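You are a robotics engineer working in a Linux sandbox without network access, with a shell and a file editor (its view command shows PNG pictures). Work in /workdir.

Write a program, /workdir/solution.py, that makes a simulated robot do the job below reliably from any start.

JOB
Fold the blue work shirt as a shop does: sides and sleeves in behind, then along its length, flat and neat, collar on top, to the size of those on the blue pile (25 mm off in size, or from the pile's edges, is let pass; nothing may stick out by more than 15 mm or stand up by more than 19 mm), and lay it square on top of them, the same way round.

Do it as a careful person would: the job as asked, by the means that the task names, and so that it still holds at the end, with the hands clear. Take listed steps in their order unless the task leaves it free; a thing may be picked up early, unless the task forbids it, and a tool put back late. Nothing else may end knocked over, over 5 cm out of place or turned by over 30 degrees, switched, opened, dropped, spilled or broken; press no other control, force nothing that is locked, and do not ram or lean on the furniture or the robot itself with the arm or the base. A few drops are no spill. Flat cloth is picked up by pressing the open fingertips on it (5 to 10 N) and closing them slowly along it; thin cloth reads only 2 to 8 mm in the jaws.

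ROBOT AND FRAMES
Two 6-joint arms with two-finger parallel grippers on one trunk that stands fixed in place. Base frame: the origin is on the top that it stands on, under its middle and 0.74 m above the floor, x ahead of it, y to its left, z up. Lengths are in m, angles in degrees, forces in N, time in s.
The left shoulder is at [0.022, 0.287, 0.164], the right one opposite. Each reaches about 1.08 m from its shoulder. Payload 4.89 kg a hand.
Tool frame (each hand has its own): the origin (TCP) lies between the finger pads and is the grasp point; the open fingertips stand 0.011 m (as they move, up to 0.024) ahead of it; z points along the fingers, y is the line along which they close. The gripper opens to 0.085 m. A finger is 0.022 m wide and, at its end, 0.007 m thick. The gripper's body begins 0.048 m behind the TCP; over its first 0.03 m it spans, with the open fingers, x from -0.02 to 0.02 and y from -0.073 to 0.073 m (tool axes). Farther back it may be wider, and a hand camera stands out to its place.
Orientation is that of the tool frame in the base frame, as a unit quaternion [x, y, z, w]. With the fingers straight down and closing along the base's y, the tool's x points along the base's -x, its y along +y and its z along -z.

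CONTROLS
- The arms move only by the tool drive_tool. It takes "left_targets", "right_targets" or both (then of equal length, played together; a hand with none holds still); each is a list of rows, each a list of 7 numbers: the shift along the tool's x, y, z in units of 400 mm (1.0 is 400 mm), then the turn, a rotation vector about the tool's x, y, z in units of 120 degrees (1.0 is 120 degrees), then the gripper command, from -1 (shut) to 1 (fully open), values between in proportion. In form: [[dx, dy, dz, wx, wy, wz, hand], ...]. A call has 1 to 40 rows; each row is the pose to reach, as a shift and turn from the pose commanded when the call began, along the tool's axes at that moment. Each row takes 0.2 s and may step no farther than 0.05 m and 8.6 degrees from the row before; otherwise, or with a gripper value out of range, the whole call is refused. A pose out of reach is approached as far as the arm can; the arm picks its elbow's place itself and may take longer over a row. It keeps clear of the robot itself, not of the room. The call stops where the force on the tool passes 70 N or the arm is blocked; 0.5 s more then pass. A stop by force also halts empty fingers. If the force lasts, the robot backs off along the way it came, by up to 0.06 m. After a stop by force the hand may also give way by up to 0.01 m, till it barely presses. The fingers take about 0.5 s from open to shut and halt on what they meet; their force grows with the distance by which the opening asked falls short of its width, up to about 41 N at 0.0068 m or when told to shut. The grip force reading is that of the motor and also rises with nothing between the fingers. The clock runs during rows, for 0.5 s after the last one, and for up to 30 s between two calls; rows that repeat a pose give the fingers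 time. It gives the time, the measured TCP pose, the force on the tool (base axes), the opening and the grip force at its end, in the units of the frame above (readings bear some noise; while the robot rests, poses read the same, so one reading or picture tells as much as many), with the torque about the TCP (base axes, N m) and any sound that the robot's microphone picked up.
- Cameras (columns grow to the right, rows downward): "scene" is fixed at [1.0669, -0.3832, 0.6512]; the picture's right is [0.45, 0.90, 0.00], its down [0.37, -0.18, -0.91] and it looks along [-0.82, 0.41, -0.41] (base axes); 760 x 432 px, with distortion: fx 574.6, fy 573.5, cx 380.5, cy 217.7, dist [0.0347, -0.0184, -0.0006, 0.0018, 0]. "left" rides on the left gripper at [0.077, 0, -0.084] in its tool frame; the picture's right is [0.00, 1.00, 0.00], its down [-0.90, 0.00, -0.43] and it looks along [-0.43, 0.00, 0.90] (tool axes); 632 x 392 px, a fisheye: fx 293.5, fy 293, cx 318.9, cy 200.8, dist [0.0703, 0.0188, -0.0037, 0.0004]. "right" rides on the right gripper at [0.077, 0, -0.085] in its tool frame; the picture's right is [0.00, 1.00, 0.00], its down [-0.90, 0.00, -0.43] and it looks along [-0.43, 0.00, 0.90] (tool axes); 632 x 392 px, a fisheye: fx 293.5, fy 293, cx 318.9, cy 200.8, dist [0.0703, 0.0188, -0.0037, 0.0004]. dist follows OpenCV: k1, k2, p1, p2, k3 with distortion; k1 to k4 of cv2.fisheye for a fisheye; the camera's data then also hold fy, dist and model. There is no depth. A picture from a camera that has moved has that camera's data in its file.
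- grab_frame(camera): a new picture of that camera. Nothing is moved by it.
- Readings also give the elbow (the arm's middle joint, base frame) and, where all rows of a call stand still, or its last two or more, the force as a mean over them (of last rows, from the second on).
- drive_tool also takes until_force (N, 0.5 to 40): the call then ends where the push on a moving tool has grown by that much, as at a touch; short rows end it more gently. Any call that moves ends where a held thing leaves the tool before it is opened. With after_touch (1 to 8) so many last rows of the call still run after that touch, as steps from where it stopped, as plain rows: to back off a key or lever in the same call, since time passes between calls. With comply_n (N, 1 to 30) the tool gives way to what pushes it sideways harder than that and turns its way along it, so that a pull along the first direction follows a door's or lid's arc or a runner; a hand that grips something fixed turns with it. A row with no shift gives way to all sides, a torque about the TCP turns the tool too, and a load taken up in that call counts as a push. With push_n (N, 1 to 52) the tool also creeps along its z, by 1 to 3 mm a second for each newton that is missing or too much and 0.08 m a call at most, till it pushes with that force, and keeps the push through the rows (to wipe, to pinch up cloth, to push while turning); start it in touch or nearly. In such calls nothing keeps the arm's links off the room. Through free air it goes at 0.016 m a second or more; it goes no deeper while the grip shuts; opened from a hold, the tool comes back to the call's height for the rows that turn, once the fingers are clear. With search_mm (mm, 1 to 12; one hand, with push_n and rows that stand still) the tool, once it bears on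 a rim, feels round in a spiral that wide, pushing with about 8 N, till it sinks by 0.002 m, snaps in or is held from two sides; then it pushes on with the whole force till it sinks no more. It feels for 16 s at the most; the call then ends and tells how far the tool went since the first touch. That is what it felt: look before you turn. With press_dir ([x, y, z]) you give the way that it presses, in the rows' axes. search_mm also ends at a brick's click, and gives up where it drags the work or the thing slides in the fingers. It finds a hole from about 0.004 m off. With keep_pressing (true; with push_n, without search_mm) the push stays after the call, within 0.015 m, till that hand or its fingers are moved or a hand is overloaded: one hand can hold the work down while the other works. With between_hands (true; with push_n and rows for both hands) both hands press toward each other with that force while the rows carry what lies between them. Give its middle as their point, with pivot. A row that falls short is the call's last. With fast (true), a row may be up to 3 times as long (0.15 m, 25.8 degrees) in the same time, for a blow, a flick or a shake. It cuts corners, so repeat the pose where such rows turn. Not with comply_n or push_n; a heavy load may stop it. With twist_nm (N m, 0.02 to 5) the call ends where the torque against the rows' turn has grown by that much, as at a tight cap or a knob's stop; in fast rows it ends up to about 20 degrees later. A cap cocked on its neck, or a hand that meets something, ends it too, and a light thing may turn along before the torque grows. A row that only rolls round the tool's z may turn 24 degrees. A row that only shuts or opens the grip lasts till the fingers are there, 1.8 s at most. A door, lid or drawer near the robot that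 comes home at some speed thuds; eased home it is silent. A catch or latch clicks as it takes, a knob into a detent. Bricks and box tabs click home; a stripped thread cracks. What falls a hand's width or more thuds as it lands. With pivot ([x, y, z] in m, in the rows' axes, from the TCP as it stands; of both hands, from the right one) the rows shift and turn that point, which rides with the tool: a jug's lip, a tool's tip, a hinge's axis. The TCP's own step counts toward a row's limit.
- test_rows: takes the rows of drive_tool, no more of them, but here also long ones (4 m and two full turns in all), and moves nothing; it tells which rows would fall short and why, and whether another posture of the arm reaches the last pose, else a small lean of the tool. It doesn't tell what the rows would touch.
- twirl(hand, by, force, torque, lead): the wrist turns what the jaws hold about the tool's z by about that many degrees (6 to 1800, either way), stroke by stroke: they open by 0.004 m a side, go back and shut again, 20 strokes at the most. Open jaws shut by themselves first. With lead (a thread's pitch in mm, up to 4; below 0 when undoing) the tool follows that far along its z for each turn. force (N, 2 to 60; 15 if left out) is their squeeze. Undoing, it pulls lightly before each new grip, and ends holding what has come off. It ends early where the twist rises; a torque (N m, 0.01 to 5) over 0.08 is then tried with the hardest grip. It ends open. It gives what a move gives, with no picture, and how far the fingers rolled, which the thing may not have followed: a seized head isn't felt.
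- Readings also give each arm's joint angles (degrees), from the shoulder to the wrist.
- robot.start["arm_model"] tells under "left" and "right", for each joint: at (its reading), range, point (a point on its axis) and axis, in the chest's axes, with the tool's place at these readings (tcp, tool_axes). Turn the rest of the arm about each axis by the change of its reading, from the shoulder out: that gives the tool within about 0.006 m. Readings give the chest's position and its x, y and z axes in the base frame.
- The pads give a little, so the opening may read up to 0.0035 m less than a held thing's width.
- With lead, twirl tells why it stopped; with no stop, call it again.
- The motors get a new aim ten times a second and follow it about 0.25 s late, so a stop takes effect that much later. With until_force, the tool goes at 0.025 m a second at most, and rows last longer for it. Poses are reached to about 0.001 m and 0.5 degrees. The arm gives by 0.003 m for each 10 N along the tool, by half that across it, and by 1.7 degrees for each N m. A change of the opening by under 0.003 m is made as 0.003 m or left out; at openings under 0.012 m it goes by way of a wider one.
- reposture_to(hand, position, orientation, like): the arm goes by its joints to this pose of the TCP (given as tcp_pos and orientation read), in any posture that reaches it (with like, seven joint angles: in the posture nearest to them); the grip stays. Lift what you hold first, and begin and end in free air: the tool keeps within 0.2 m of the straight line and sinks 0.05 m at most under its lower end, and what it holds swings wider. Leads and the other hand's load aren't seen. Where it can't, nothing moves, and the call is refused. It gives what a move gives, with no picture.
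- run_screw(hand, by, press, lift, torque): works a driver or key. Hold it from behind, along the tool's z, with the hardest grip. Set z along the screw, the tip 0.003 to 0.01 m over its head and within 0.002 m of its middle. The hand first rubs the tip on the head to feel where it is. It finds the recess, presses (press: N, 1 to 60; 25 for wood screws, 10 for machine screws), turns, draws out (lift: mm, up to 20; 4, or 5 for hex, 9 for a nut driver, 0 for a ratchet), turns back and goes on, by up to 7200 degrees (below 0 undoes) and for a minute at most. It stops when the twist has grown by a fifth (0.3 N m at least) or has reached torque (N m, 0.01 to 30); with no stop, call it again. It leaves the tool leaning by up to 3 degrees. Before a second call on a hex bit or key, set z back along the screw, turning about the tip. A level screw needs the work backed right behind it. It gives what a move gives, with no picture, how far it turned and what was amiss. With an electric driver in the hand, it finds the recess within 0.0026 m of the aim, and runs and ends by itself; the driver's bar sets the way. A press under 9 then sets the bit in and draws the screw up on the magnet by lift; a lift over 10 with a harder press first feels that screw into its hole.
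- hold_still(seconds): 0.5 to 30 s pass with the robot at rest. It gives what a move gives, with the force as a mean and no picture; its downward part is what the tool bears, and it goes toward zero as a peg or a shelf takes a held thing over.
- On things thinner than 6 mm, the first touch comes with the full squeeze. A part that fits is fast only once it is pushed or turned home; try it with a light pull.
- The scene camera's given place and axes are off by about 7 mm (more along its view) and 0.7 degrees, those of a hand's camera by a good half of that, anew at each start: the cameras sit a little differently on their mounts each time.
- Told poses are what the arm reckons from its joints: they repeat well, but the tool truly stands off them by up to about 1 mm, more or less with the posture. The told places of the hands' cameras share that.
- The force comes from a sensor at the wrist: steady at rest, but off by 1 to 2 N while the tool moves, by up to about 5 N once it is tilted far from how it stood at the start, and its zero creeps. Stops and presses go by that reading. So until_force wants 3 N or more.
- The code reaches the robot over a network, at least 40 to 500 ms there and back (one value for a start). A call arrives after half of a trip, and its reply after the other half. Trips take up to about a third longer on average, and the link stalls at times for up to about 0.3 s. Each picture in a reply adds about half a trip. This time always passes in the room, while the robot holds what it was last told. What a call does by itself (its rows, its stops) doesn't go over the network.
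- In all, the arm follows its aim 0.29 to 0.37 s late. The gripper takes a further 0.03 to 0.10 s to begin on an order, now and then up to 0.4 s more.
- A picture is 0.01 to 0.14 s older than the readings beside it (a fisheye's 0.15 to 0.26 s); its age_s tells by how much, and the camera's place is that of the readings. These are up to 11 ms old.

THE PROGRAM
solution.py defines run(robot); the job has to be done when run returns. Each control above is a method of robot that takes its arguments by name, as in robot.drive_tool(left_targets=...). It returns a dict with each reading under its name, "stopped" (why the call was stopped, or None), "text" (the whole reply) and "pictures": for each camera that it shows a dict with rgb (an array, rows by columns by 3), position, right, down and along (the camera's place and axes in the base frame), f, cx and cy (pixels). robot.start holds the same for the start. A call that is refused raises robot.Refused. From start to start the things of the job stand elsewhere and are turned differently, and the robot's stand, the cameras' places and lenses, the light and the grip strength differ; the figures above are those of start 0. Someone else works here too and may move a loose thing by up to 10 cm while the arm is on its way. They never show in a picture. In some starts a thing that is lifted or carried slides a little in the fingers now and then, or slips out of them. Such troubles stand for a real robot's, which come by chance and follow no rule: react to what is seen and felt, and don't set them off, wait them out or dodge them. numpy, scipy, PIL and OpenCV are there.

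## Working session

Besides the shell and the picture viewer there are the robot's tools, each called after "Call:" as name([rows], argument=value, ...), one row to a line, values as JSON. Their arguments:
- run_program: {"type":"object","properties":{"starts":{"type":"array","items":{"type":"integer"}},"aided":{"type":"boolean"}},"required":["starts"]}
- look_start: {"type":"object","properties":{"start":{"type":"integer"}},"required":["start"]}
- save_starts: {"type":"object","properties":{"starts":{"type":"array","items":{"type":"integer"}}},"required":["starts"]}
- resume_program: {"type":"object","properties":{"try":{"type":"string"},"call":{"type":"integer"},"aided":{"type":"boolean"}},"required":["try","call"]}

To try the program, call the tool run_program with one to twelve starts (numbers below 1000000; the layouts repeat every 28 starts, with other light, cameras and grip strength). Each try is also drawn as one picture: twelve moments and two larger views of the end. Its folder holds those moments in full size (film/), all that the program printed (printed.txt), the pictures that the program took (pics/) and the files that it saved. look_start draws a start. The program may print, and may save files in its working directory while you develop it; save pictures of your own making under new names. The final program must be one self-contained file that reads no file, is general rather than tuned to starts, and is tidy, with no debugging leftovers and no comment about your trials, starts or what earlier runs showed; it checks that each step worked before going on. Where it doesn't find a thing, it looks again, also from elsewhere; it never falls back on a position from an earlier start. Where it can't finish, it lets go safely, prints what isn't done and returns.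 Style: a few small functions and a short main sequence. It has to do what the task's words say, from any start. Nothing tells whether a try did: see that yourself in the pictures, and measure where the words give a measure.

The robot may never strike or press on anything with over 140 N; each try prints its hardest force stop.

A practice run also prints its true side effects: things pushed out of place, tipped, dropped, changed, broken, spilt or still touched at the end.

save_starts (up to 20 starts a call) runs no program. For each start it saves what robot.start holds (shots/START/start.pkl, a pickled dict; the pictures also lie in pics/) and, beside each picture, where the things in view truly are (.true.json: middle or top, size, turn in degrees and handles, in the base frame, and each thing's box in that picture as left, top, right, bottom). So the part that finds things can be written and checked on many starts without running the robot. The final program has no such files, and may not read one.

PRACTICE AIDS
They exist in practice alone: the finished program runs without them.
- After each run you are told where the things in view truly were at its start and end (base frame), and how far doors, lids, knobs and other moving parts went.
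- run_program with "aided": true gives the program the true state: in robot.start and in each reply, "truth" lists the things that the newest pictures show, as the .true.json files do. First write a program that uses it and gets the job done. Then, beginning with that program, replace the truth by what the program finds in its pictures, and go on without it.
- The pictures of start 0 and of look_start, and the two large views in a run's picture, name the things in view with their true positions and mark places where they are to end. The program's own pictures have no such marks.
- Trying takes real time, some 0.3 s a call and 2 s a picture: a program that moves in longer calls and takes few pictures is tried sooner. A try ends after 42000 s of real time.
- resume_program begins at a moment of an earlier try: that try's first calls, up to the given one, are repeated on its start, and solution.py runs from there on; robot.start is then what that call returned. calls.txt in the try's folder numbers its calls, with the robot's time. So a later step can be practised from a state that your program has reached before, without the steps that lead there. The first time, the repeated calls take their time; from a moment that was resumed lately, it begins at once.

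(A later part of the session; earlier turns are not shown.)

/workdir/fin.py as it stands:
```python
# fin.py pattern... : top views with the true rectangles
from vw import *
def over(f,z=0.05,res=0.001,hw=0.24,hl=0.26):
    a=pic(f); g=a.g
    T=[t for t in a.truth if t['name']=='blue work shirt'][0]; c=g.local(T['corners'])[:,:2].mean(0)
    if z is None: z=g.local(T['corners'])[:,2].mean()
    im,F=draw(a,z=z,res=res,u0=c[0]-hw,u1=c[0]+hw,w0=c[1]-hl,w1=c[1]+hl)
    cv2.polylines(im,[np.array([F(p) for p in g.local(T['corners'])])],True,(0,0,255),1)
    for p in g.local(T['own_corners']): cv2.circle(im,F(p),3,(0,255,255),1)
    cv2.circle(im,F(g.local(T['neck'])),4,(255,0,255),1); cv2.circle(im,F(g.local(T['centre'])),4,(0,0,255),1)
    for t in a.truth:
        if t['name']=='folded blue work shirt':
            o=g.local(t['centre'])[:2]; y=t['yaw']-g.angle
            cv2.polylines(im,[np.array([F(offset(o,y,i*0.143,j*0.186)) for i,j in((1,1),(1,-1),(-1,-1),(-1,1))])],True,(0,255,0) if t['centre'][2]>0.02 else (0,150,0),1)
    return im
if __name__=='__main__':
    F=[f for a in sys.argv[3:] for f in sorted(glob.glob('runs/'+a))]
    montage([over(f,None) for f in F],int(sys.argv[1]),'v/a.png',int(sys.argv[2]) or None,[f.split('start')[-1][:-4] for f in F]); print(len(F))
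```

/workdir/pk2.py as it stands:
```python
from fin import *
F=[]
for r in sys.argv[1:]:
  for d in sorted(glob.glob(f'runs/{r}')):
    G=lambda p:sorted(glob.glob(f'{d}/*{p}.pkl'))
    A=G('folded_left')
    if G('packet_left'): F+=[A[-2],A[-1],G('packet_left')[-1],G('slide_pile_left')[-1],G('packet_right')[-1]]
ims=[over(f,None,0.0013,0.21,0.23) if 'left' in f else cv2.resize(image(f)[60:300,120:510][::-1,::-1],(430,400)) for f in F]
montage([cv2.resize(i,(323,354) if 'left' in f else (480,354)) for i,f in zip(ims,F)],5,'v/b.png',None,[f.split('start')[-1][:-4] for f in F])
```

```bash
cd /workdir && cat core.py
```

```text
"""Fold the blue work shirt and lay it on the blue pile.

The work is done in the table's frame: u runs along the front edge toward the
robot's left, w from that edge inward, z up. A hand's place is its fingertips'.
"""
import re
from collections import namedtuple

import cv2
import numpy as np
from scipy.spatial.transform import Rotation

HANDS = ("left", "right")
SIDE = {"left": 1, "right": -1}
OTHER = {"left": "right", "right": "left"}
OPEN, SHUT = 0.085, 0.0

# Parts of the flat shirt's outline as (from the hem, across), cloth on their left.
HEM_CORNER = [(0.0, -0.05), (0.0, -0.215), (0.2, -0.22)]
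SLEEVE = [(0.395, -0.245), (0.37, -0.284), (0.487, -0.366), (0.59, -0.2), (0.625, -0.125)]
NECK = [(0.575, -0.225), (0.59, -0.2), (0.645, -0.08), (0.628, -0.045), (0.625, 0.0),
        (0.628, 0.045), (0.645, 0.08), (0.617, 0.14)]
PILE = [(-0.175, 0.133), (-0.175, -0.133), (0.0, -0.138), (0.145, -0.138), (0.177, -0.072), (0.168, -0.04),
        (0.168, 0.04), (0.177, 0.072), (0.145, 0.138), (0.0, 0.138), (-0.175, 0.133)]
FOLDED = (0.28, 0.365)

CELL = 0.003
GRID = np.stack(np.meshgrid(np.arange(-0.6, 1.3, CELL), np.arange(-0.1, 0.6, CELL), indexing="ij"), -1)

ATTEMPTS, CHECK, FIRSTS = 3, True, ("right", "left", "left")
STRETCH, CROSS, CLOSE = 0.035, 0.006, (1, 1, 0.5, 0)
SIDE_PINCH, LENGTH_PINCH = 0.065, 0.065
TURN_W, TURN_Z, END_W, IRON_Z, RISE, STRIP_U = 0.372, 0.245, 0.05, 0.3, 0.035, 0.11
ROLL_Z, INSET, TOP_PINCH, TOP_LEAN, TOP_ALONG, PRESS, PARK = 0.25, 0.026, 0.068, 7, 0.225, 5, 0.955
HALF, TOP_TAUT, TOP_LIFT, TAPER = 0.143, 0.004, 0.06, 0.935
BEYOND, FINAL, PRESS_AT = (0.018, 0.028), (0.014, 0.016), (0.09, -0.13)
ROLL_U, ROLL_MID, THIN = 0.52, (0.3, 0.22, 0.1, 0.08), 0.008

Slab = namedtuple("Slab", "centre collar width length ragged", defaults=[0])


class Trouble(Exception):
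    """A step did not work."""


def way(angle):
    return np.array([np.cos(np.radians(angle)), np.sin(np.radians(angle))])


def way3(vector):
    return vector / np.linalg.norm(vector)


def bearing(vector):
    return np.degrees(np.arctan2(vector[1], vector[0]))


def offset(origin, angle, along, across=0.0):
    """The point(s) so far along the direction `angle` from origin, and so far to its left."""
    return origin + np.multiply.outer(along, way(angle)) + np.multiply.outer(across, way(angle + 90))


def at(point, z):
    return np.array([point[0], point[1], z])


def leaning(lean, toward):
    return Rotation.from_rotvec(np.radians(lean) * at(way(toward - 90), 0))


def fingers(yaw, lean=0, toward=None):
    """Fingers down and closing across `yaw`, then leant to point toward a direction."""
    upright = Rotation.from_euler("z", yaw, degrees=True) * Rotation.from_quat([0, 1, 0, 0])
    return leaning(lean, yaw if toward is None else toward) * upright


def to_tips(turn, opening):
    """From the TCP to the fingertips."""
    ahead = np.interp(opening, [0.017, 0.034, 0.051, 0.068, 0.085], [0.024, 0.0232, 0.0209, 0.0166, 0.011])
    return turn.apply([0, 0, ahead])


class Rig:
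    """The two arms and their cameras, seen from the table's frame."""

    def __init__(self, robot):
        self.robot, self.state = robot, robot.start
        self.pose = {hand: (None, None, OPEN) for hand in HANDS}
        self.white, self.pile = {}, None
        self.use_frame(0.0, np.zeros(3))

    def use_frame(self, angle, origin):
        self.angle, self.origin = angle, origin
        self.into = Rotation.from_euler("z", -angle, degrees=True)
        for hand in HANDS:
            self.pose[hand] = self.measured(hand)

    def local(self, point):
        return self.into.apply(np.asarray(point) - self.origin)

    def tips(self, hand):
        return self.pose[hand][0]

    def holds(self, hand):
        return self.pose[hand][2] == SHUT and 0.0007 < self.state[hand + "_gripper_width"] < 0.03

    def measured(self, hand):
        turn = self.into * Rotation.from_quat(self.state[hand + "_orientation"])
        opening = self.pose[hand][2]
        return self.local(self.state[hand + "_tcp_pos"]) + to_tips(turn, opening), turn, opening

    def within_reach(self, hand, tips, turn):
        """Lean the tool away from its shoulder as far as the arm's length asks for."""
        shoulder = self.local([0.06, 0.42 * SIDE[hand], 0.164])
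        for _ in range(45):
            axis = turn.apply([0, 0, 1])
            wrist = tips - 0.266 * axis - shoulder
            swing = np.degrees(np.arcsin(min(1, 0.134 / np.hypot(*wrist[:2]))))
            sideways = at(way(bearing(wrist) + SIDE[hand] * swing + 90), 0)
            link = np.cross(axis, sideways)
            wrist -= 0.1 * link / np.linalg.norm(link) + (wrist @ sideways) * sideways
            if np.linalg.norm(wrist) < 0.80:
                break
            turn = leaning(2, bearing(tips - shoulder)) * turn
        return turn

    def move(self, step=0.049, rest=0, options=None, **ways):
        """Take the hands through waypoints (tips, turn, opening); what is None or left out stays."""
        paths = {hand: [self.pose[hand]] for hand in ways}
        for leg, points in enumerate(zip(*ways.values())):
            legs, count = {}, 1
            for hand, point in zip(ways, points):
                old = paths[hand][-1]
                tips, turn, opening = (o if n is None else n for o, n in zip(old, (*point, None, None, None)))
                tips = np.array(tips, float)
                turn = self.within_reach(hand, tips, turn)
                spin = (old[1].inv() * turn).as_rotvec()
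                shift = np.linalg.norm(tips - old[0]) + 0.024 * np.linalg.norm(spin) + 0.34 * abs(opening - old[2])
                count = max(count, shift / (step[leg] if np.ndim(step) else step), np.linalg.norm(spin) / 0.145)
                legs[hand] = old, tips - old[0], spin, opening
            for hand, (old, shift, spin, opening) in legs.items():
                paths[hand] += [(old[0] + t * shift, old[1] * Rotation.from_rotvec(t * spin),
                                 old[2] * (1 - t) + t * opening)
                                for t in np.linspace(0, 1, int(np.ceil(count)) + 1)[1:]]
        self.play({hand: path[1:] + path[-1:] * rest for hand, path in paths.items()}, **(options or {}))

    def play(self, paths, **options):
        """Send poses as rows, in as few calls as may be, and see that they were reached."""
        while all(paths.values()):
            rows = {hand: [self.row(hand, pose) for pose in path[:40]] for hand, path in paths.items()}
            far = [i for hand in rows for i, row in enumerate(rows[hand]) if np.linalg.norm(row[3:6]) > 1.4]
            count = min(far + [len(part) for part in rows.values()])
            self.state = self.robot.drive_tool(**{hand + "_targets": rows[hand][:count] for hand in rows}, **options)
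            lost = re.search(r"row (\d+) .* the held thing left", self.state["stopped"] or "")
            if lost:
                rest = {hand: path[int(lost[1]) - 1:] for hand, path in paths.items()}
                for hand in rest:
                    self.pose[hand] = *self.pose[hand][:2], rest[hand][0][2]
                    self.pose[hand] = self.measured(hand)
                return self.move(options=options, **rest)
            for hand in paths:
                self.pose[hand] = paths[hand][count - 1]
            off = max(np.linalg.norm(self.measured(hand)[0] - self.tips(hand)) for hand in paths)
            if options or self.state["stopped"] or off > 0.015:
                for hand in paths:
                    self.pose[hand] = self.measured(hand)
                if not options:
                    raise Trouble(self.state["stopped"] or "a move fell short")
            paths = {hand: path[count:] for hand, path in paths.items()}

    def row(self, hand, pose):
        (here, facing, before), (tips, turn, opening) = self.pose[hand], pose
        shift = facing.inv().apply(tips - to_tips(turn, opening) - here + to_tips(facing, before))
        spin = (facing.inv() * turn).as_rotvec(degrees=True)
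        return [*map(float, shift / 0.4), *map(float, spin / 120), float(2 * opening / OPEN - 1)]

    def look(self, hand):
        reply = self.robot.grab_frame(camera=hand)
        self.state = {**self.state, **reply}
        self.pose = {hand: self.measured(hand) for hand in HANDS}
        return self.localise(hand, reply["pictures"][hand])

    def localise(self, hand, shot):
        """A hand camera's picture, with the table's white and the shirt's blue made out."""
        picture = Picture(shot, self.local(shot["position"]),
                          self.into.apply([shot[axis] for axis in ("right", "down", "along")]))
        rgb = picture.rgb
        if hand not in self.white:
            top = rgb[(rgb.min(2) > 0.6 * np.percentile(rgb[..., 1], 95)) & (rgb[..., 0] > 0.8 * rgb[..., 2])]
            self.white[hand] = np.median(top, 0)
        red, green, blue = np.moveaxis(rgb / self.white[hand], 2, 0)
        hue = (green - red) / np.maximum(blue - red, 0.01)
        picture.cloth = (red < 0.75 * blue) & (blue > 0.16) & (hue > 0.29) & (hue < 0.53)
        picture.floor = (green > 1.1 * red) & (green > 1.05 * blue) & (green < 0.6)
        picture.table = (red > 0.8 * blue) & (red > 0.55)
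        return picture


class Picture:
    """A fisheye picture with its camera's place and axes."""

    def __init__(self, shot, position, axes):
        self.rgb = cv2.GaussianBlur(np.asarray(shot["rgb"], np.float32), (0, 0), 0.7)
        self.position, self.axes = position, axes
        self.lens = np.array([[shot["f"], 0, shot["cx"]], [0, shot["fy"], shot["cy"]], [0, 0, 1.0]])
        self.dist = np.array(shot["dist"], float)

    def sample(self, mask, points, z):
        """For an array of (u, w) at height z: 1 in the mask, -1 outside it, 0 out of view."""
        seen = (np.dstack([points, np.full(points.shape[:2], z)]) - self.position) @ self.axes.T
        radius = np.hypot(seen[..., 0], seen[..., 1]) + 1e-9
        angle = np.arctan2(radius, seen[..., 2])
        scale = angle * np.polyval([*self.dist[::-1], 1], np.minimum(angle, 1.3) ** 2) / radius
        pixels = (seen[..., :2] * scale[..., None] * np.diag(self.lens)[:2] + self.lens[:2, 2]).astype(np.float32)
        return cv2.remap(mask.astype(np.float32) * 2 - 1, pixels[..., 0], pixels[..., 1], cv2.INTER_LINEAR)

    def rays(self, mask):
        pixels = np.argwhere(mask)[:, None, ::-1].astype(float)
        flat = cv2.fisheye.undistortPoints(pixels, self.lens, self.dist)[:, 0]
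        rays = np.column_stack([flat, np.ones(len(flat))]) @ self.axes
        return rays / np.linalg.norm(rays, axis=1, keepdims=True)


# Finding things

def largest(mask):
    mask = cv2.morphologyEx(mask.astype(np.uint8), cv2.MORPH_OPEN, np.ones((3, 3), np.uint8))
    count, labels, stats, _ = cv2.connectedComponentsWithStats(mask)
    return labels == (1 + np.argmax(stats[1:, cv2.CC_STAT_AREA]) if count > 1 else -1)


def find_edge(pictures):
    """The table's front edge as the angle and origin of a frame, from base-frame pictures."""
    grid = np.stack(np.meshgrid(np.arange(0.1, 1.0, CELL), np.arange(-0.5, 0.6, CELL), indexing="ij"), -1)
    points = []
    for picture in pictures:
        table, floor = (cv2.blur(picture.sample(mask, grid, 0), (5, 5)) for mask in (picture.table, picture.floor))
        points += list(grid[(table > -0.5) & (floor > -0.5)])
    points = np.reshape(points, (-1, 2))
    votes = [np.histogram(points @ way(angle - 90), 100, (0, 1))[0] for angle in range(180)]
    angle, distance = np.unravel_index(np.argmax(votes), (180, 100))
    points = points[abs(points @ way(angle - 90) - (distance + 0.5) / 100) < 0.012]
    if len(points) < 150:
        return None
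    along = np.linalg.svd(points - points.mean(0), full_matrices=False)[2][0]
    angle = bearing(along) % 180
    return angle, at(way(angle - 90) * (points.mean(0) @ way(angle - 90)), 0)


def top_view(picture, z=0.004, pile=None):
    """Where cloth lies on GRID (1) and where not (-1); the pile's place is left open (0)."""
    view = picture.sample(picture.cloth, GRID, z)
    if pile:
        along, across = ((GRID - pile.centre) @ way(pile.collar - turn) for turn in (0, 90))
        view[(across > -pile.width / 2 - 0.008) & (abs(along) < pile.length / 2 + 0.03)] = 0
    return view


def match(view, outline, angles):
    """Fit an outline to a top view: the fit (1 at best), its origin and its angle."""
    outline = np.array(outline)
    middle = outline.mean(0)
    band = np.array([(*offset(a - middle, bearing(b - a), along, depth), np.sign(depth))
                     for a, b in zip(outline, outline[1:])
                     for along in np.arange(0, np.linalg.norm(b - a), CELL)
                     for depth in (-0.012, -0.007, -0.002, 0.002, 0.007, 0.012)])
    half = int(np.hypot(band[:, 0], band[:, 1]).max() / CELL) + 2
    fits = []
    for angle in angles:
        kernel = np.zeros((2 * half + 1, 2 * half + 1), np.float32)
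        cells = np.round(offset(0, angle, band[:, 0], band[:, 1]) / CELL).astype(int) + half
        np.add.at(kernel, tuple(cells.T), band[:, 2] / len(band))
        fit = cv2.filter2D(view, -1, kernel, borderType=cv2.BORDER_CONSTANT)
        best = np.unravel_index(np.argmax(fit), fit.shape)
        fits.append((float(fit[best]), offset(GRID[best], angle, *-middle), angle))
    return max(fits, key=lambda found: found[0])


def find_pile(picture, beyond):
    """The pile, which lies at a greater u than `beyond`."""
    view = np.minimum(top_view(picture), top_view(picture, 0.035)) * (GRID[..., 0] > beyond)
    fit, centre, collar = match(view, PILE, range(60, 121, 3))
    fit, centre, collar = match(view, PILE, collar + np.arange(-2.5, 2.6, 0.5))
    return Slab(centre, collar, *FOLDED) if fit > 0.3 else None


def find_heap(picture, pile):
    """Where to take hold of the loose shirt, and whether it is heaped up there."""
    shirt = largest((top_view(picture, 0.045, pile) > 0) & (GRID[..., 1] > 0))
    area = shirt.sum() * CELL ** 2
    if area < 0.015:
        return None
    if area < 0.075:
        return GRID[shirt].mean(0), True
    depth = cv2.distanceTransform(shirt.astype(np.uint8), cv2.DIST_L2, 5) * CELL
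    inside = GRID[depth > min(0.05, 0.8 * depth.max())]
    return inside[np.argmin(inside[:, 0])], False


def find_tip(picture, holder):
    """The ray to the lowest tip of what hangs from the place `holder`."""
    near = picture.cloth.copy()
    if not near.any():
        return None
    rays, gap = picture.rays(near), (holder - picture.position)[:2]
    flat = np.hypot(rays[:, 0], rays[:, 1])
    height = picture.position[2] + np.linalg.norm(gap) * rays[:, 2] / flat
    aside = rays[:, :2] @ way(bearing(gap) + 90) / flat * np.linalg.norm(gap)
    near[picture.cloth] = (abs(aside) < 0.17) & (height > 0.12) & (rays[:, :2] @ gap > 0)
    shirt = largest(near)[picture.cloth]
    if shirt.sum() < 300:
        return None
    ray = rays[shirt & (height < height[shirt].min() + 0.012)].mean(0)
< truncated lines 314-446 >
... for hand in HANDS])
        if edge:
            rig.use_frame(*edge)
            return rig.move(right=[rest_pose("right")], left=[rest_pose("left")])
    raise Trouble("the table's edge was not found")


def seek_pile(rig, *expected):
    """Look for the pile about the given places along the table."""
    rig.pile = seek(rig, "the pile", lambda picture: find_pile(picture, min(expected) - 0.25), min(expected[0], 0.75))
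    return rig.pile


def slide_pile(rig, centre, collar):
    """Push the pile along the table with the left hand's fingertips; gives where it then lies."""
    pile = seek_pile(rig, rig.pile.centre[0])
    for _ in range(4):
        du, dw = centre - pile.centre
        if abs(du) < 0.02:
            return pile
        turned = pile.collar + np.clip(collar - pile.collar, -60 * abs(du), 60 * abs(du))
        goal = pile.centre + (du, np.clip(dw, -0.15 * abs(du), 0.15 * abs(du)))
        start = offset(pile.centre, pile.collar, 0, np.sign(du) * (pile.width / 2 + 0.04))
        end, clear = (offset(goal, turned, 0, np.sign(du) * (pile.width / 2 + gap)) for gap in (0.01, 0.04))
        rig.move(left=[(at(start, 0.2), fingers(pile.collar - 90, 8), OPEN), (at(start, 0.05),)])
        rig.move(step=0.005, options={"until_force": 8}, left=[(at(start, 0.005),)])
        if rig.tips("left")[2] < 0.012:
            rig.move(step=0.02, left=[(at(end, 0.005), fingers(turned - 90, 8)), (at(clear, 0.015),)])
        rig.move(left=[(at(rig.tips("left"), 0.2),)])
        pile = seek_pile(rig, goal[0], pile.centre[0]) if du > 0 else seek_pile(rig, goal[0])
    raise Trouble("the pile did not slide")


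def feel_top(rig, pile):
    """The pile's height, by touch."""
    rig.move(left=[(at(pile.centre, 0.2), fingers(-45), 0.04), (at(pile.centre, 0.1),)])
    rig.move(step=0.005, options={"until_force": 3}, left=[(at(pile.centre, 0.005),)])
    top = rig.tips("left")[2]
    rig.move(left=[(at(pile.centre, 0.2),)])
    return top


def aloft(rig, hand):
    """Waypoints that hold the shirt up at full length between the arms."""
    place = rig.local([0.40, 0.07, 0])
    yaw = -50 * SIDE[hand] - rig.angle
    return [(at(place, 0.68), fingers(yaw, 50)), (at(place, 1.0), fingers(yaw, 95))]


def watching(rig, hand, z):
    yaw = -135 * SIDE[hand] - rig.angle
    return at(offset(rig.local([0.40, 0.07, 0])[:2], yaw, -0.26), z), fingers(yaw, 60), OPEN


def pick_up(rig, pile, hand):
    """Take the loose shirt wherever it lies and hold it aloft."""
    for deep in (False, True, True):
        place, heaped = seek(rig, "the shirt", lambda picture: find_heap(picture, pile), 0.36)
        turn = fingers(bearing(place - rig.local([0.06, 0.42 * SIDE[hand], 0])[:2]))
        above = {hand: [(at(place, 0.2), turn, 0.045)]}
        rig.move(**{**{OTHER[hand]: [watching(rig, OTHER[hand], 0.45)]}, **above})
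        try:
            if heaped and not deep:
                rig.move(rest=1, **{hand: [(at(place, 0.076),), (None, None, SHUT)]})
            else:
                pinch(rig, {hand: (place, turn)}, 0.05)
        except Trouble:
            pass
        rig.move(**{hand: [(at(place, 0.22),)]})
        if rig.holds(hand):
            return rig.move(rest=3, **{hand: aloft(rig, hand)})
        rig.move(**{hand: [rest_pose(hand)]})
    raise Trouble("the shirt could not be picked up")


def take_tip(rig, hand):
    """Take the lowest tip of the shirt that the other hand holds aloft; gives its length."""
    holder = rig.tips(OTHER[hand])
    yaw = -87 * SIDE[hand] - rig.angle
    forward = at(way(yaw), 0)
    for _ in range(3):
        lines, tip = [], None
        for second in (False, True):
            if second:
                rig.move(rest=1, **{hand: [(tip - 0.14 * forward, fingers(yaw, 60), OPEN)]})
            picture = rig.look(hand)
            ray = find_tip(picture, holder)
            if ray is None:
                raise Trouble("the hanging shirt was not found")
            lines.append((picture.position, ray))
            tip = meeting(*lines) if second else meeting(*lines, (holder, np.array([0, 0, 1])))
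        tip = tip + (0, 0, 0.004)
        rig.move(step=[0.04, 0.02, 0.022], rest=1, **{hand: [
            (tip - 0.04 * forward,), (tip + 0.015 * forward,), (tip + 0.028 * forward - (0, 0, 0.005), None, SHUT)]})
        if rig.holds(hand):
            return np.linalg.norm(rig.tips(hand) - holder)
        rig.move(rest=2, **{hand: [(tip - 0.14 * forward, None, OPEN), watching(rig, hand, tip[2])]})
    raise Trouble("the shirt's lowest tip could not be taken")


def hand_over(rig, hand, length):
    """The other hand lets go, and this one holds the shirt aloft."""
    other, side = OTHER[hand], SIDE[hand]
    here, there = (rig.local([0.42, 0.07 + side * y, 0]) for y in (0.12, 0.12 - 0.8 * length))
    yaw = -45 * side - rig.angle
    other_yaw = 40 * side - rig.angle
    z = rig.tips(hand)[2]
    rig.move(rest=2, **{
        hand: [(at(here, z),), (at(here, 0.55), fingers(yaw, 5)), (), (), *aloft(rig, hand)],
        other: [(at(0.3 * here + 0.7 * there, z + 0.6 * length), fingers(other_yaw, 70)),
                (at(there, 0.55), fingers(other_yaw, 30)), (None, None, OPEN), (),
                (rig.local([0.56, -0.33 * side + 0.07, 0.5]), fingers(85 * side - rig.angle, 45)),
                watching(rig, other, 0.33)]})


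def take_diagonal(rig, pile, first):
    """Regrasp the lowest tip till the hands hold a sleeve's end and the hem corner farthest from it."""
    pick_up(rig, pile, first)
    hand = OTHER[first]
    for _ in range(6):
        length = take_tip(rig, hand)
        if hand == "right" and length > 0.66:
            return length
        hand_over(rig, hand, length)
        hand = OTHER[hand]
    raise Trouble("the shirt's corners were not found")


def lay_diagonal(rig, length):
    """Draw the shirt onto the table by its diagonal; the left hand lets go."""
    path = [(0.03, 0.5, 25), (0.07, 0.42, 15), (0.31, 0.2, 0), (0.35, 0.08, 0)]
    rig.move(step=0.045,
             right=[((0.25, 0.08, 0.41), fingers(20, 55))] + [((0.15, w, z), fingers(0, lean)) for w, z, lean in path],
             left=[((0.62, 0.14, 0.79), fingers(-70, 70))]
             + [((0.165 + length, w, z), fingers(-70, 8 + 1.4 * lean, -45)) for w, z, lean in path])
    rig.move(left=[(None, None, OPEN), (), ((0.82, 0.32, 0.28),)])


def spread(rig, pile):
    """Lay the shirt out flat, held by a hem corner and the shoulder over it."""
    for first in FIRSTS:
        lay_diagonal(rig, take_diagonal(rig, pile, first))
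        try:
            shoulder, angle = seek(rig, "the shoulder", lambda picture: find_shoulder(picture, pile))
        except Trouble:  # the right hand has the sleeve and not the hem: the left is to take that end
            rig.move(right=[(None, None, OPEN), (), (rig.tips("right") + (0, 0, 0.1),), rest_pose("right")])
            continue
        pinch(rig, {"left": (shoulder, fingers(angle))}, 0.05)
        return lay_out(rig, 0.58)
    raise Trouble("the shirt could not be spread")


def lay_out(rig, span):
    """Hang the shirt, draw it over the edge onto the table and leave it there."""
    hang(rig, 0.1, span, 0.52)
    carry(rig, 0.1, span, [(0.0, 0.48, 0), (0.38, 0.09, 15), (0.44, 0.018, 30)], twist=30)
    release(rig)


def take_fold_line(rig, pile):
    """Turn the shirt over till it lies open and print up, and pinch its outer fold line; gives the line's length."""
    for _ in range(5):
        ends, ready = seek(rig, "the flat shirt", lambda picture: find_flat(picture, pile))
        turn, span = fingers(bearing(ends[1] - ends[0])), np.linalg.norm(ends[1] - ends[0])
        pinch(rig, {"right": (ends[0], turn), "left": (ends[1], turn)}, SIDE_PINCH if ready else 0.05)
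        if ready:
            return span
        lay_out(rig, span + 0.02)
    raise Trouble("the shirt would not lie flat")


def fold_sides(rig, span):
    """Lift the shirt by the fold line held, lay the other side down, and the body back over both."""
    span += STRETCH
    hang(rig, STRIP_U, span, 0.5)
    carry(rig, STRIP_U, span, [(-0.04, IRON_Z, 0), (0.2, (IRON_Z + TURN_Z) / 2, 30), (TURN_W, TURN_Z, 48)], taper=TAPER)
    carry(rig, STRIP_U, span, [(TURN_W - 0.03, 0.2 + RISE, 48), (TURN_W - 0.12, 0.19 + RISE, 45),
                               (END_W + 0.04, 0.035, 35), (END_W, 0.014, 35)], 0.03, taper=TAPER)
    release(rig)


def follow(rig, holds, **how):
    """Take both hands through a list of holds, and see that they still have the shirt."""
    rig.move(rest=1, **how, **{hand: [poses[hand] for poses in holds] for hand in HANDS})
    if not all(rig.holds(hand) for hand in HANDS):
        raise Trouble("the shirt slipped out")


def crosswise(shirt, along, z, lean=0):
    """A hold on both sides of the shirt, so far from its lower end, the fingers closing lengthwise."""
    half = shirt.width / 2 - 0.02 + CROSS * (z > 0.01)
    return {hand: (at(offset(shirt.centre, shirt.collar, along - shirt.length / 2, SIDE[hand] * half), z),
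                   leaning(lean, shirt.collar) * fingers(shirt.collar - 90 * SIDE[hand], 5)) for hand in HANDS}


def fold_length(rig, pile, strip):
    """Lift the strip where it is to be folded, and draw that line out over the hem, which rolls under."""
    line = strip.length - pile.length - 0.004
    end = 0.055 - strip.centre[0] + strip.length / 2
    pinch(rig, crosswise(strip, line, 0), LENGTH_PINCH)
    a, b, c, d = ROLL_MID
    path = [(line + 0.02, 0.04), (ROLL_U, ROLL_Z), (end + a, b), (end + c, d), (end + 0.025, 0.035), (end, 0.018)]
    follow(rig, [crosswise(strip, *pose) for pose in path], step=0.03)
    release(rig)


def turn_packet(rig, packet, centre, collar):
    """Press on the folded shirt with both hands and slide it round to a new place."""
    def hold(part, z):
        middle = packet.centre + min(1, 2 * part) * (centre - packet.centre)
        toward = packet.collar + part * (collar - packet.collar)
        return {hand: (at(offset(middle, toward, PRESS_AT[hand == "right"]), z),
                       fingers(toward - 90 - 90 * SIDE[hand], 8), OPEN) for hand in HANDS}

    rig.move(**{hand: [pose] for hand, pose in hold(0, 0.14).items()})
    rig.move(step=[0.04, 0.01], **{hand: [hold(0, z)[hand] for z in (0.04, 0.017)] for hand in HANDS})
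    parts = [0, *np.linspace(0, 1, 21), 1]
    rig.play({hand: [hold(part, 0.017)[hand] for part in parts] for hand in HANDS}, push_n=PRESS)
    rig.move(**{hand: [hold(1, 0.2)[hand], rest_pose(hand)] for hand in HANDS})


def lay_on_pile(rig, pile, packet, top):
    """Take the folded shirt by the side next to the pile and draw it up onto the pile."""
    def hold(part, z, lean, beyond=BEYOND):
        centre = packet.centre + part * (pile.centre - packet.centre)
        collar = packet.collar + part * (pile.collar - packet.collar)
        taut = TOP_TAUT * (z > 0.01)
        along = {"right": 0.03 - taut, "left": far + taut}
        across = {hand: INSET - packet.width / 2 + part * (TOP_PINCH / 2 - gain) for hand, gain in zip(HANDS[::-1], beyond)}
        return {hand: (at(offset(centre, collar, along[hand] - packet.length / 2, across[hand]), z),
                       leaning(lean, collar + 90) * fingers(collar - 90 - 90 * SIDE[hand], 5)) for hand in HANDS}

    far = TOP_ALONG
    pinch(rig, hold(0, 0, TOP_LEAN), TOP_PINCH)
    if rig.state["left_gripper_width"] < THIN:  # the layer beneath ends short of this place
        far -= 0.04
        rig.move(step=[0.008, 0.03], left=[(rig.tips("left") + (0, 0, 0.006), None, 0.04), (at(rig.tips("left"), 0.1),)])
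        pinch(rig, {"left": hold(0, 0, TOP_LEAN)["left"]}, TOP_PINCH)
    follow(rig, [hold(0.02, 0.04, TOP_LEAN), hold(0.15, top + TOP_LIFT, 20), hold(0.8, top + TOP_LIFT, 20),
                 hold(0.94, top + 0.04, 20), hold(1, top + 0.02, 20), hold(1, top + 0.016, 20, FINAL)], step=0.022)
    release(rig)


def pat_flat(rig, pile, top):
    """Press down the shirt's two long rims."""
    for across, stations in ((-0.115, (-0.135, -0.035, 0.065)), (0.115, (0.065, -0.035, -0.135))):
        spots = [offset(pile.centre, pile.collar, along, across) for along in stations]
        rig.move(left=[(at(spots[0], top + 0.1), fingers(pile.collar - 90), 0.05)])
        rig.move(step=[0.049, 0.025, 0.049, 0.049] * len(spots),
                 left=[(at(spot, top + z),) for spot in spots for z in (0.06, 0.012, 0.012, 0.06)])


def let_go(rig):
    """Put down whatever is held, away from the pile, and clear the hands."""
    keeper = next((hand for hand in HANDS[::-1] if rig.holds(hand)), None)
    for hand in sorted(HANDS, key=lambda hand: hand == keeper):
        tips = rig.tips(hand)
        way_out = [(tips + (0, 0, 0.01), None, OPEN), (), (at(tips, max(tips[2], 0.2)),)]
        if hand == keeper:
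            way_out = [(at(tips, max(tips[2], 0.2)),), ((0.22, 0.27, 0.5), fingers(-30 - 30 * SIDE[hand])),
                       ((0.22, 0.27, 0.08),), (None, None, OPEN), (), ((0.22, 0.27, 0.25),)]
        rig.move(**{hand: way_out + [aside(hand)]})


def seek_folded(rig, pile, collar, length):
    """Look at the shirt after a fold, and see that it came out neat and to size."""
    shirt = seek(rig, "the folded shirt", lambda picture: find_folded(picture, pile, collar), 0.05 + 0.62 * length)
    if CHECK and (shirt.ragged > 0.018 or abs(shirt.width - pile.width) > 0.028 or abs(shirt.length - length) > 0.03):
        raise Trouble("a fold came out untidy")
    return shirt


def fold(rig, last):
    """One go at the whole job, from a shirt that lies anyhow. Unless it is the last, a poor result is undone."""
    pile = slide_pile(rig, np.array([PARK, rig.pile.centre[1]]), 90)
    spread(rig, pile)
    fold_sides(rig, take_fold_line(rig, pile))
    fold_length(rig, pile, seek_folded(rig, pile, 0, 0.675))
    turn_packet(rig, seek_folded(rig, pile, 0, pile.length), np.array([0.19, pile.centre[1] - 0.005]), 96)
    packet = seek_folded(rig, pile, 90, pile.length)
    pile = slide_pile(rig, packet.centre + (0.345, 0), packet.collar)
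    top = feel_top(rig, pile)
    lay_on_pile(rig, pile, packet, top)
    pat_flat(rig, pile, top)
    overhang = seek(rig, "the pile", lambda picture: find_overhang(picture, pile), pile.centre[0], pile.centre[1])
    if CHECK and overhang > 0.025:
        if not last:
            rig.move(left=[aside("left")])
            pinch(rig, {"right": (pile.centre - (0.08, 0), fingers(0))}, 0.05, top)
        raise Trouble("the shirt does not lie square on the pile")


def run(robot):
    rig = Rig(robot)
    try:
        survey(rig)
        home = seek_pile(rig, 0.6, 0.45)
        for attempt in range(1, ATTEMPTS + 1):
            try:
                fold(rig, attempt == ATTEMPTS)
                break
            except Trouble as why:
                print("Not done:" if attempt == ATTEMPTS else "Starting afresh:", why)
                let_go(rig)
        slide_pile(rig, home.centre, home.collar)
    except Trouble as why:
        print("Not done:", why)
```

Call:
run_program(starts=[224,225,228,231,233,234], aided=true)

```text
start 224: the program ran to its end; ended at 279 s after 97 calls; force stops 0; side effects: none; picture: runs/022_start224/film.png
truly, at the start (base frame, m): blue work shirt middle [0.219, 0.003, 0.045], its own corners (two of the hem, then the upper outer ends) [[0.213, -0.007, 0.055], [0.303, -0.017, 0.001], [0.234, -0.018, 0.001], [0.263, 0.121, 0.001]], the middle of its top edge [0.237, 0.037, 0.004], 13% lying open; folded blue work shirt middle [0.539, 0.302, 0.029], turned 58.0 degrees; folded blue work shirt middle [0.537, 0.307, 0.009], turned 55.0 degrees
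truly, at the end (base frame, m): blue work shirt middle [0.547, 0.298, 0.051], its own corners (two of the hem, then the upper outer ends) [[0.419, 0.331, 0.043], [0.527, 0.422, 0.041], [0.462, 0.314, 0.059], [0.524, 0.378, 0.06]], the middle of its top edge [0.413, 0.424, 0.041], 30% lying open

start 225: the program ran to its end; ended at 258 s after 97 calls; force stops 0; side effects: none; picture: runs/022_start225/film.png
truly, at the start (base frame, m): blue work shirt middle [0.283, -0.019, 0.045], its own corners (two of the hem, then the upper outer ends) [[0.275, -0.028, 0.055], [0.361, -0.056, 0.002], [0.294, -0.044, 0.001], [0.35, 0.087, 0.001]], the middle of its top edge [0.307, 0.011, 0.004], 13% lying open; folded blue work shirt middle [0.622, 0.302, 0.029], turned 55.0 degrees; folded blue work shirt middle [0.618, 0.304, 0.009], turned 53.0 degrees
truly, at the end (base frame, m): blue work shirt middle [0.635, 0.291, 0.05], its own corners (two of the hem, then the upper outer ends) [[0.482, 0.29, 0.041], [0.632, 0.478, 0.039], [0.542, 0.309, 0.059], [0.554, 0.344, 0.044]], the middle of its top edge [0.488, 0.418, 0.041], 31% lying open

start 228: the program ran to its end; ended at 293 s after 97 calls; force stops 0; side effects: none; picture: runs/022_start228/film.png
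truly, at the start (base frame, m): blue work shirt middle [0.319, 0.046, 0.045], its own corners (two of the hem, then the upper outer ends) [[0.311, 0.037, 0.055], [0.395, 0.005, 0.002], [0.329, 0.021, 0.001], [0.391, 0.149, 0.001]], the middle of its top edge [0.345, 0.075, 0.004], 13% lying open; folded blue work shirt middle [0.625, 0.355, 0.029], turned 44.0 degrees; folded blue work shirt middle [0.628, 0.366, 0.009], turned 42.0 degrees
truly, at the end (base frame, m): blue work shirt middle [0.63, 0.35, 0.051], its own corners (two of the hem, then the upper outer ends) [[0.532, 0.432, 0.041], [0.641, 0.476, 0.044], [0.547, 0.378, 0.058], [0.62, 0.443, 0.053]], the middle of its top edge [0.486, 0.48, 0.041], 29% lying open

start 231: the program ran to its end; ended at 281 s after 97 calls; force stops 0; side effects: none; picture: runs/022_start231/film.png
truly, at the start (base frame, m): blue work shirt middle [0.273, 0.007, 0.045], its own corners (two of the hem, then the upper outer ends) [[0.265, -0.002, 0.055], [0.351, -0.029, 0.002], [0.284, -0.017, 0.001], [0.34, 0.114, 0.001]], the middle of its top edge [0.297, 0.038, 0.004], 13% lying open; folded blue work shirt middle [0.631, 0.393, 0.029], turned 50.0 degrees; folded blue work shirt middle [0.63, 0.399, 0.009], turned 47.0 degrees
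truly, at the end (base frame, m): blue work shirt middle [0.624, 0.384, 0.05], its own corners (two of the hem, then the upper outer ends) [[0.51, 0.41, 0.044], [0.573, 0.497, 0.041], [0.534, 0.398, 0.059], [0.605, 0.488, 0.052]], the middle of its top edge [0.465, 0.505, 0.041], 30% lying open

start 233: the program ran to its end; ended at 375 s after 135 calls; force stops 0; side effects: shirt pile was pushed out of place; picture: runs/022_start233/film.png
truly, at the start (base frame, m): blue work shirt middle [0.43, 0.051, 0.045], its own corners (two of the hem, then the upper outer ends) [[0.426, 0.04, 0.055], [0.516, 0.045, 0.002], [0.449, 0.032, 0.001], [0.454, 0.174, 0.001]], the middle of its top edge [0.442, 0.088, 0.004], 13% lying open; folded blue work shirt middle [0.713, 0.389, 0.029], turned 39.0 degrees; folded blue work shirt middle [0.719, 0.401, 0.009], turned 36.0 degrees
truly, at the end (base frame, m): blue work shirt middle [0.544, 0.132, 0.006], its own corners (two of the hem, then the upper outer ends) [[0.315, -0.119, 0.005], [0.337, -0.176, 0.013], [0.619, 0.303, 0.011], [0.729, 0.212, 0.001]], the middle of its top edge [0.762, 0.344, 0.002], 51% lying open
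Starting afresh: forced

start 234: the program ran to its end; ended at 251 s after 114 calls; force stops 0; side effects: work shirt is still touched; picture: runs/022_start234/film.png
truly, at the start (base frame, m): blue work shirt middle [0.251, -0.076, 0.045], its own corners (two of the hem, then the upper outer ends) [[0.241, -0.083, 0.055], [0.317, -0.132, 0.002], [0.255, -0.102, 0.001], [0.343, 0.009, 0.001]], the middle of its top edge [0.282, -0.054, 0.004], 13% lying open; folded blue work shirt middle [0.505, 0.28, 0.029], turned 39.0 degrees; folded blue work shirt middle [0.512, 0.292, 0.009], turned 36.0 degrees
truly, at the end (base frame, m): blue work shirt middle [0.248, 0.157, 0.025], its own corners (two of the hem, then the upper outer ends) [[0.376, 0.294, 0.047], [0.441, 0.145, 0.002], [0.135, -0.014, 0.002], [0.369, 0.141, 0.001]], the middle of its top edge [0.072, 0.044, 0.002], 21% lying open
Not done: the shirt could not be spread
```

```bash
cd /workdir && python sm.py 022 | cut -c1-260 && python pk2.py '022*'
```

```text
022_start224 wall 2810 tip 0.49 | tip 0.77 | sh 0.56 0.12 | flat True | 
   F 0.437 0.170 0.920 0.264 0.671 0.013 top 0.024 | jaw 0.0068 0.0072 | 
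   F 0.208 0.162 0.666 0.283 0.360 0.004 top 0.038 | 
   F 0.198 0.243 89.119 0.280 0.362 0.005 top 0.037 | jaw 0.0101 0.0079 | (pre-pat top 0.09) | over 0.014 top 0.073
022_start225 wall 2829 tip 0.49 | tip 0.76 | sh 0.57 0.10 | flat True | 
   F 0.441 0.172 0.382 0.268 0.679 0.008 top 0.026 | jaw 0.0067 0.0076 | 
   F 0.208 0.168 -2.042 0.290 0.375 0.009 top 0.039 | 
   F 0.197 0.238 89.889 0.291 0.375 0.006 top 0.039 | jaw 0.0092 0.0076 | (pre-pat top 0.098) | over 0.018 top 0.078
022_start228 wall 2882 tip 0.50 | tip 0.77 | sh 0.56 0.08 | flat True | 
   F 0.445 0.158 0.738 0.258 0.681 0.010 top 0.042 | jaw 0.0065 0.0073 | 
   F 0.208 0.154 1.352 0.279 0.367 0.006 top 0.04 | 
   F 0.200 0.265 89.225 0.279 0.375 0.007 top 0.041 | jaw 0.0125 0.0075 | (pre-pat top 0.095) | over 0.010 top 0.075
022_start231 wall 2940 tip 0.48 | tip 0.75 | sh 0.56 0.11 | flat True | 
   F 0.444 0.152 1.507 0.254 0.681 0.006 top 0.036 | jaw 0.0084 0.0072 | 
   F 0.209 0.137 -1.362 0.269 0.377 0.004 top 0.038 | 
   F 0.182 0.244 92.398 0.272 0.382 0.005 top 0.037 | jaw 0.0105 0.0096 | (pre-pat top 0.083) | over 0.007 top 0.072
022_start233 wall 4538 tip 0.57 | tip 0.69 | sh None | sh None | sh None | tip 0.48 | tip 0.73 | tip 0.73 | sh None | sh None | sh None | tip 0.72 | sh 0.64 0.16 | tip 0.65 | tip 0.67 | sh 0.56 0.10 | flat True | 
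   F 0.448 0.166 0.805 0.260 0.684 0.012 top 0.024 |     if STOP_STRIP: raise KeyError('stop') | KeyError: 'stop'
022_start234 wall 3125 tip 0.48 | tip 0.71 | tip 0.74 | sh None | sh None | sh None | tip 0.71 | sh None | sh None | sh None | tip 0.55 | tip 0.66 | tip 0.68 | sh None | sh None | sh None
```

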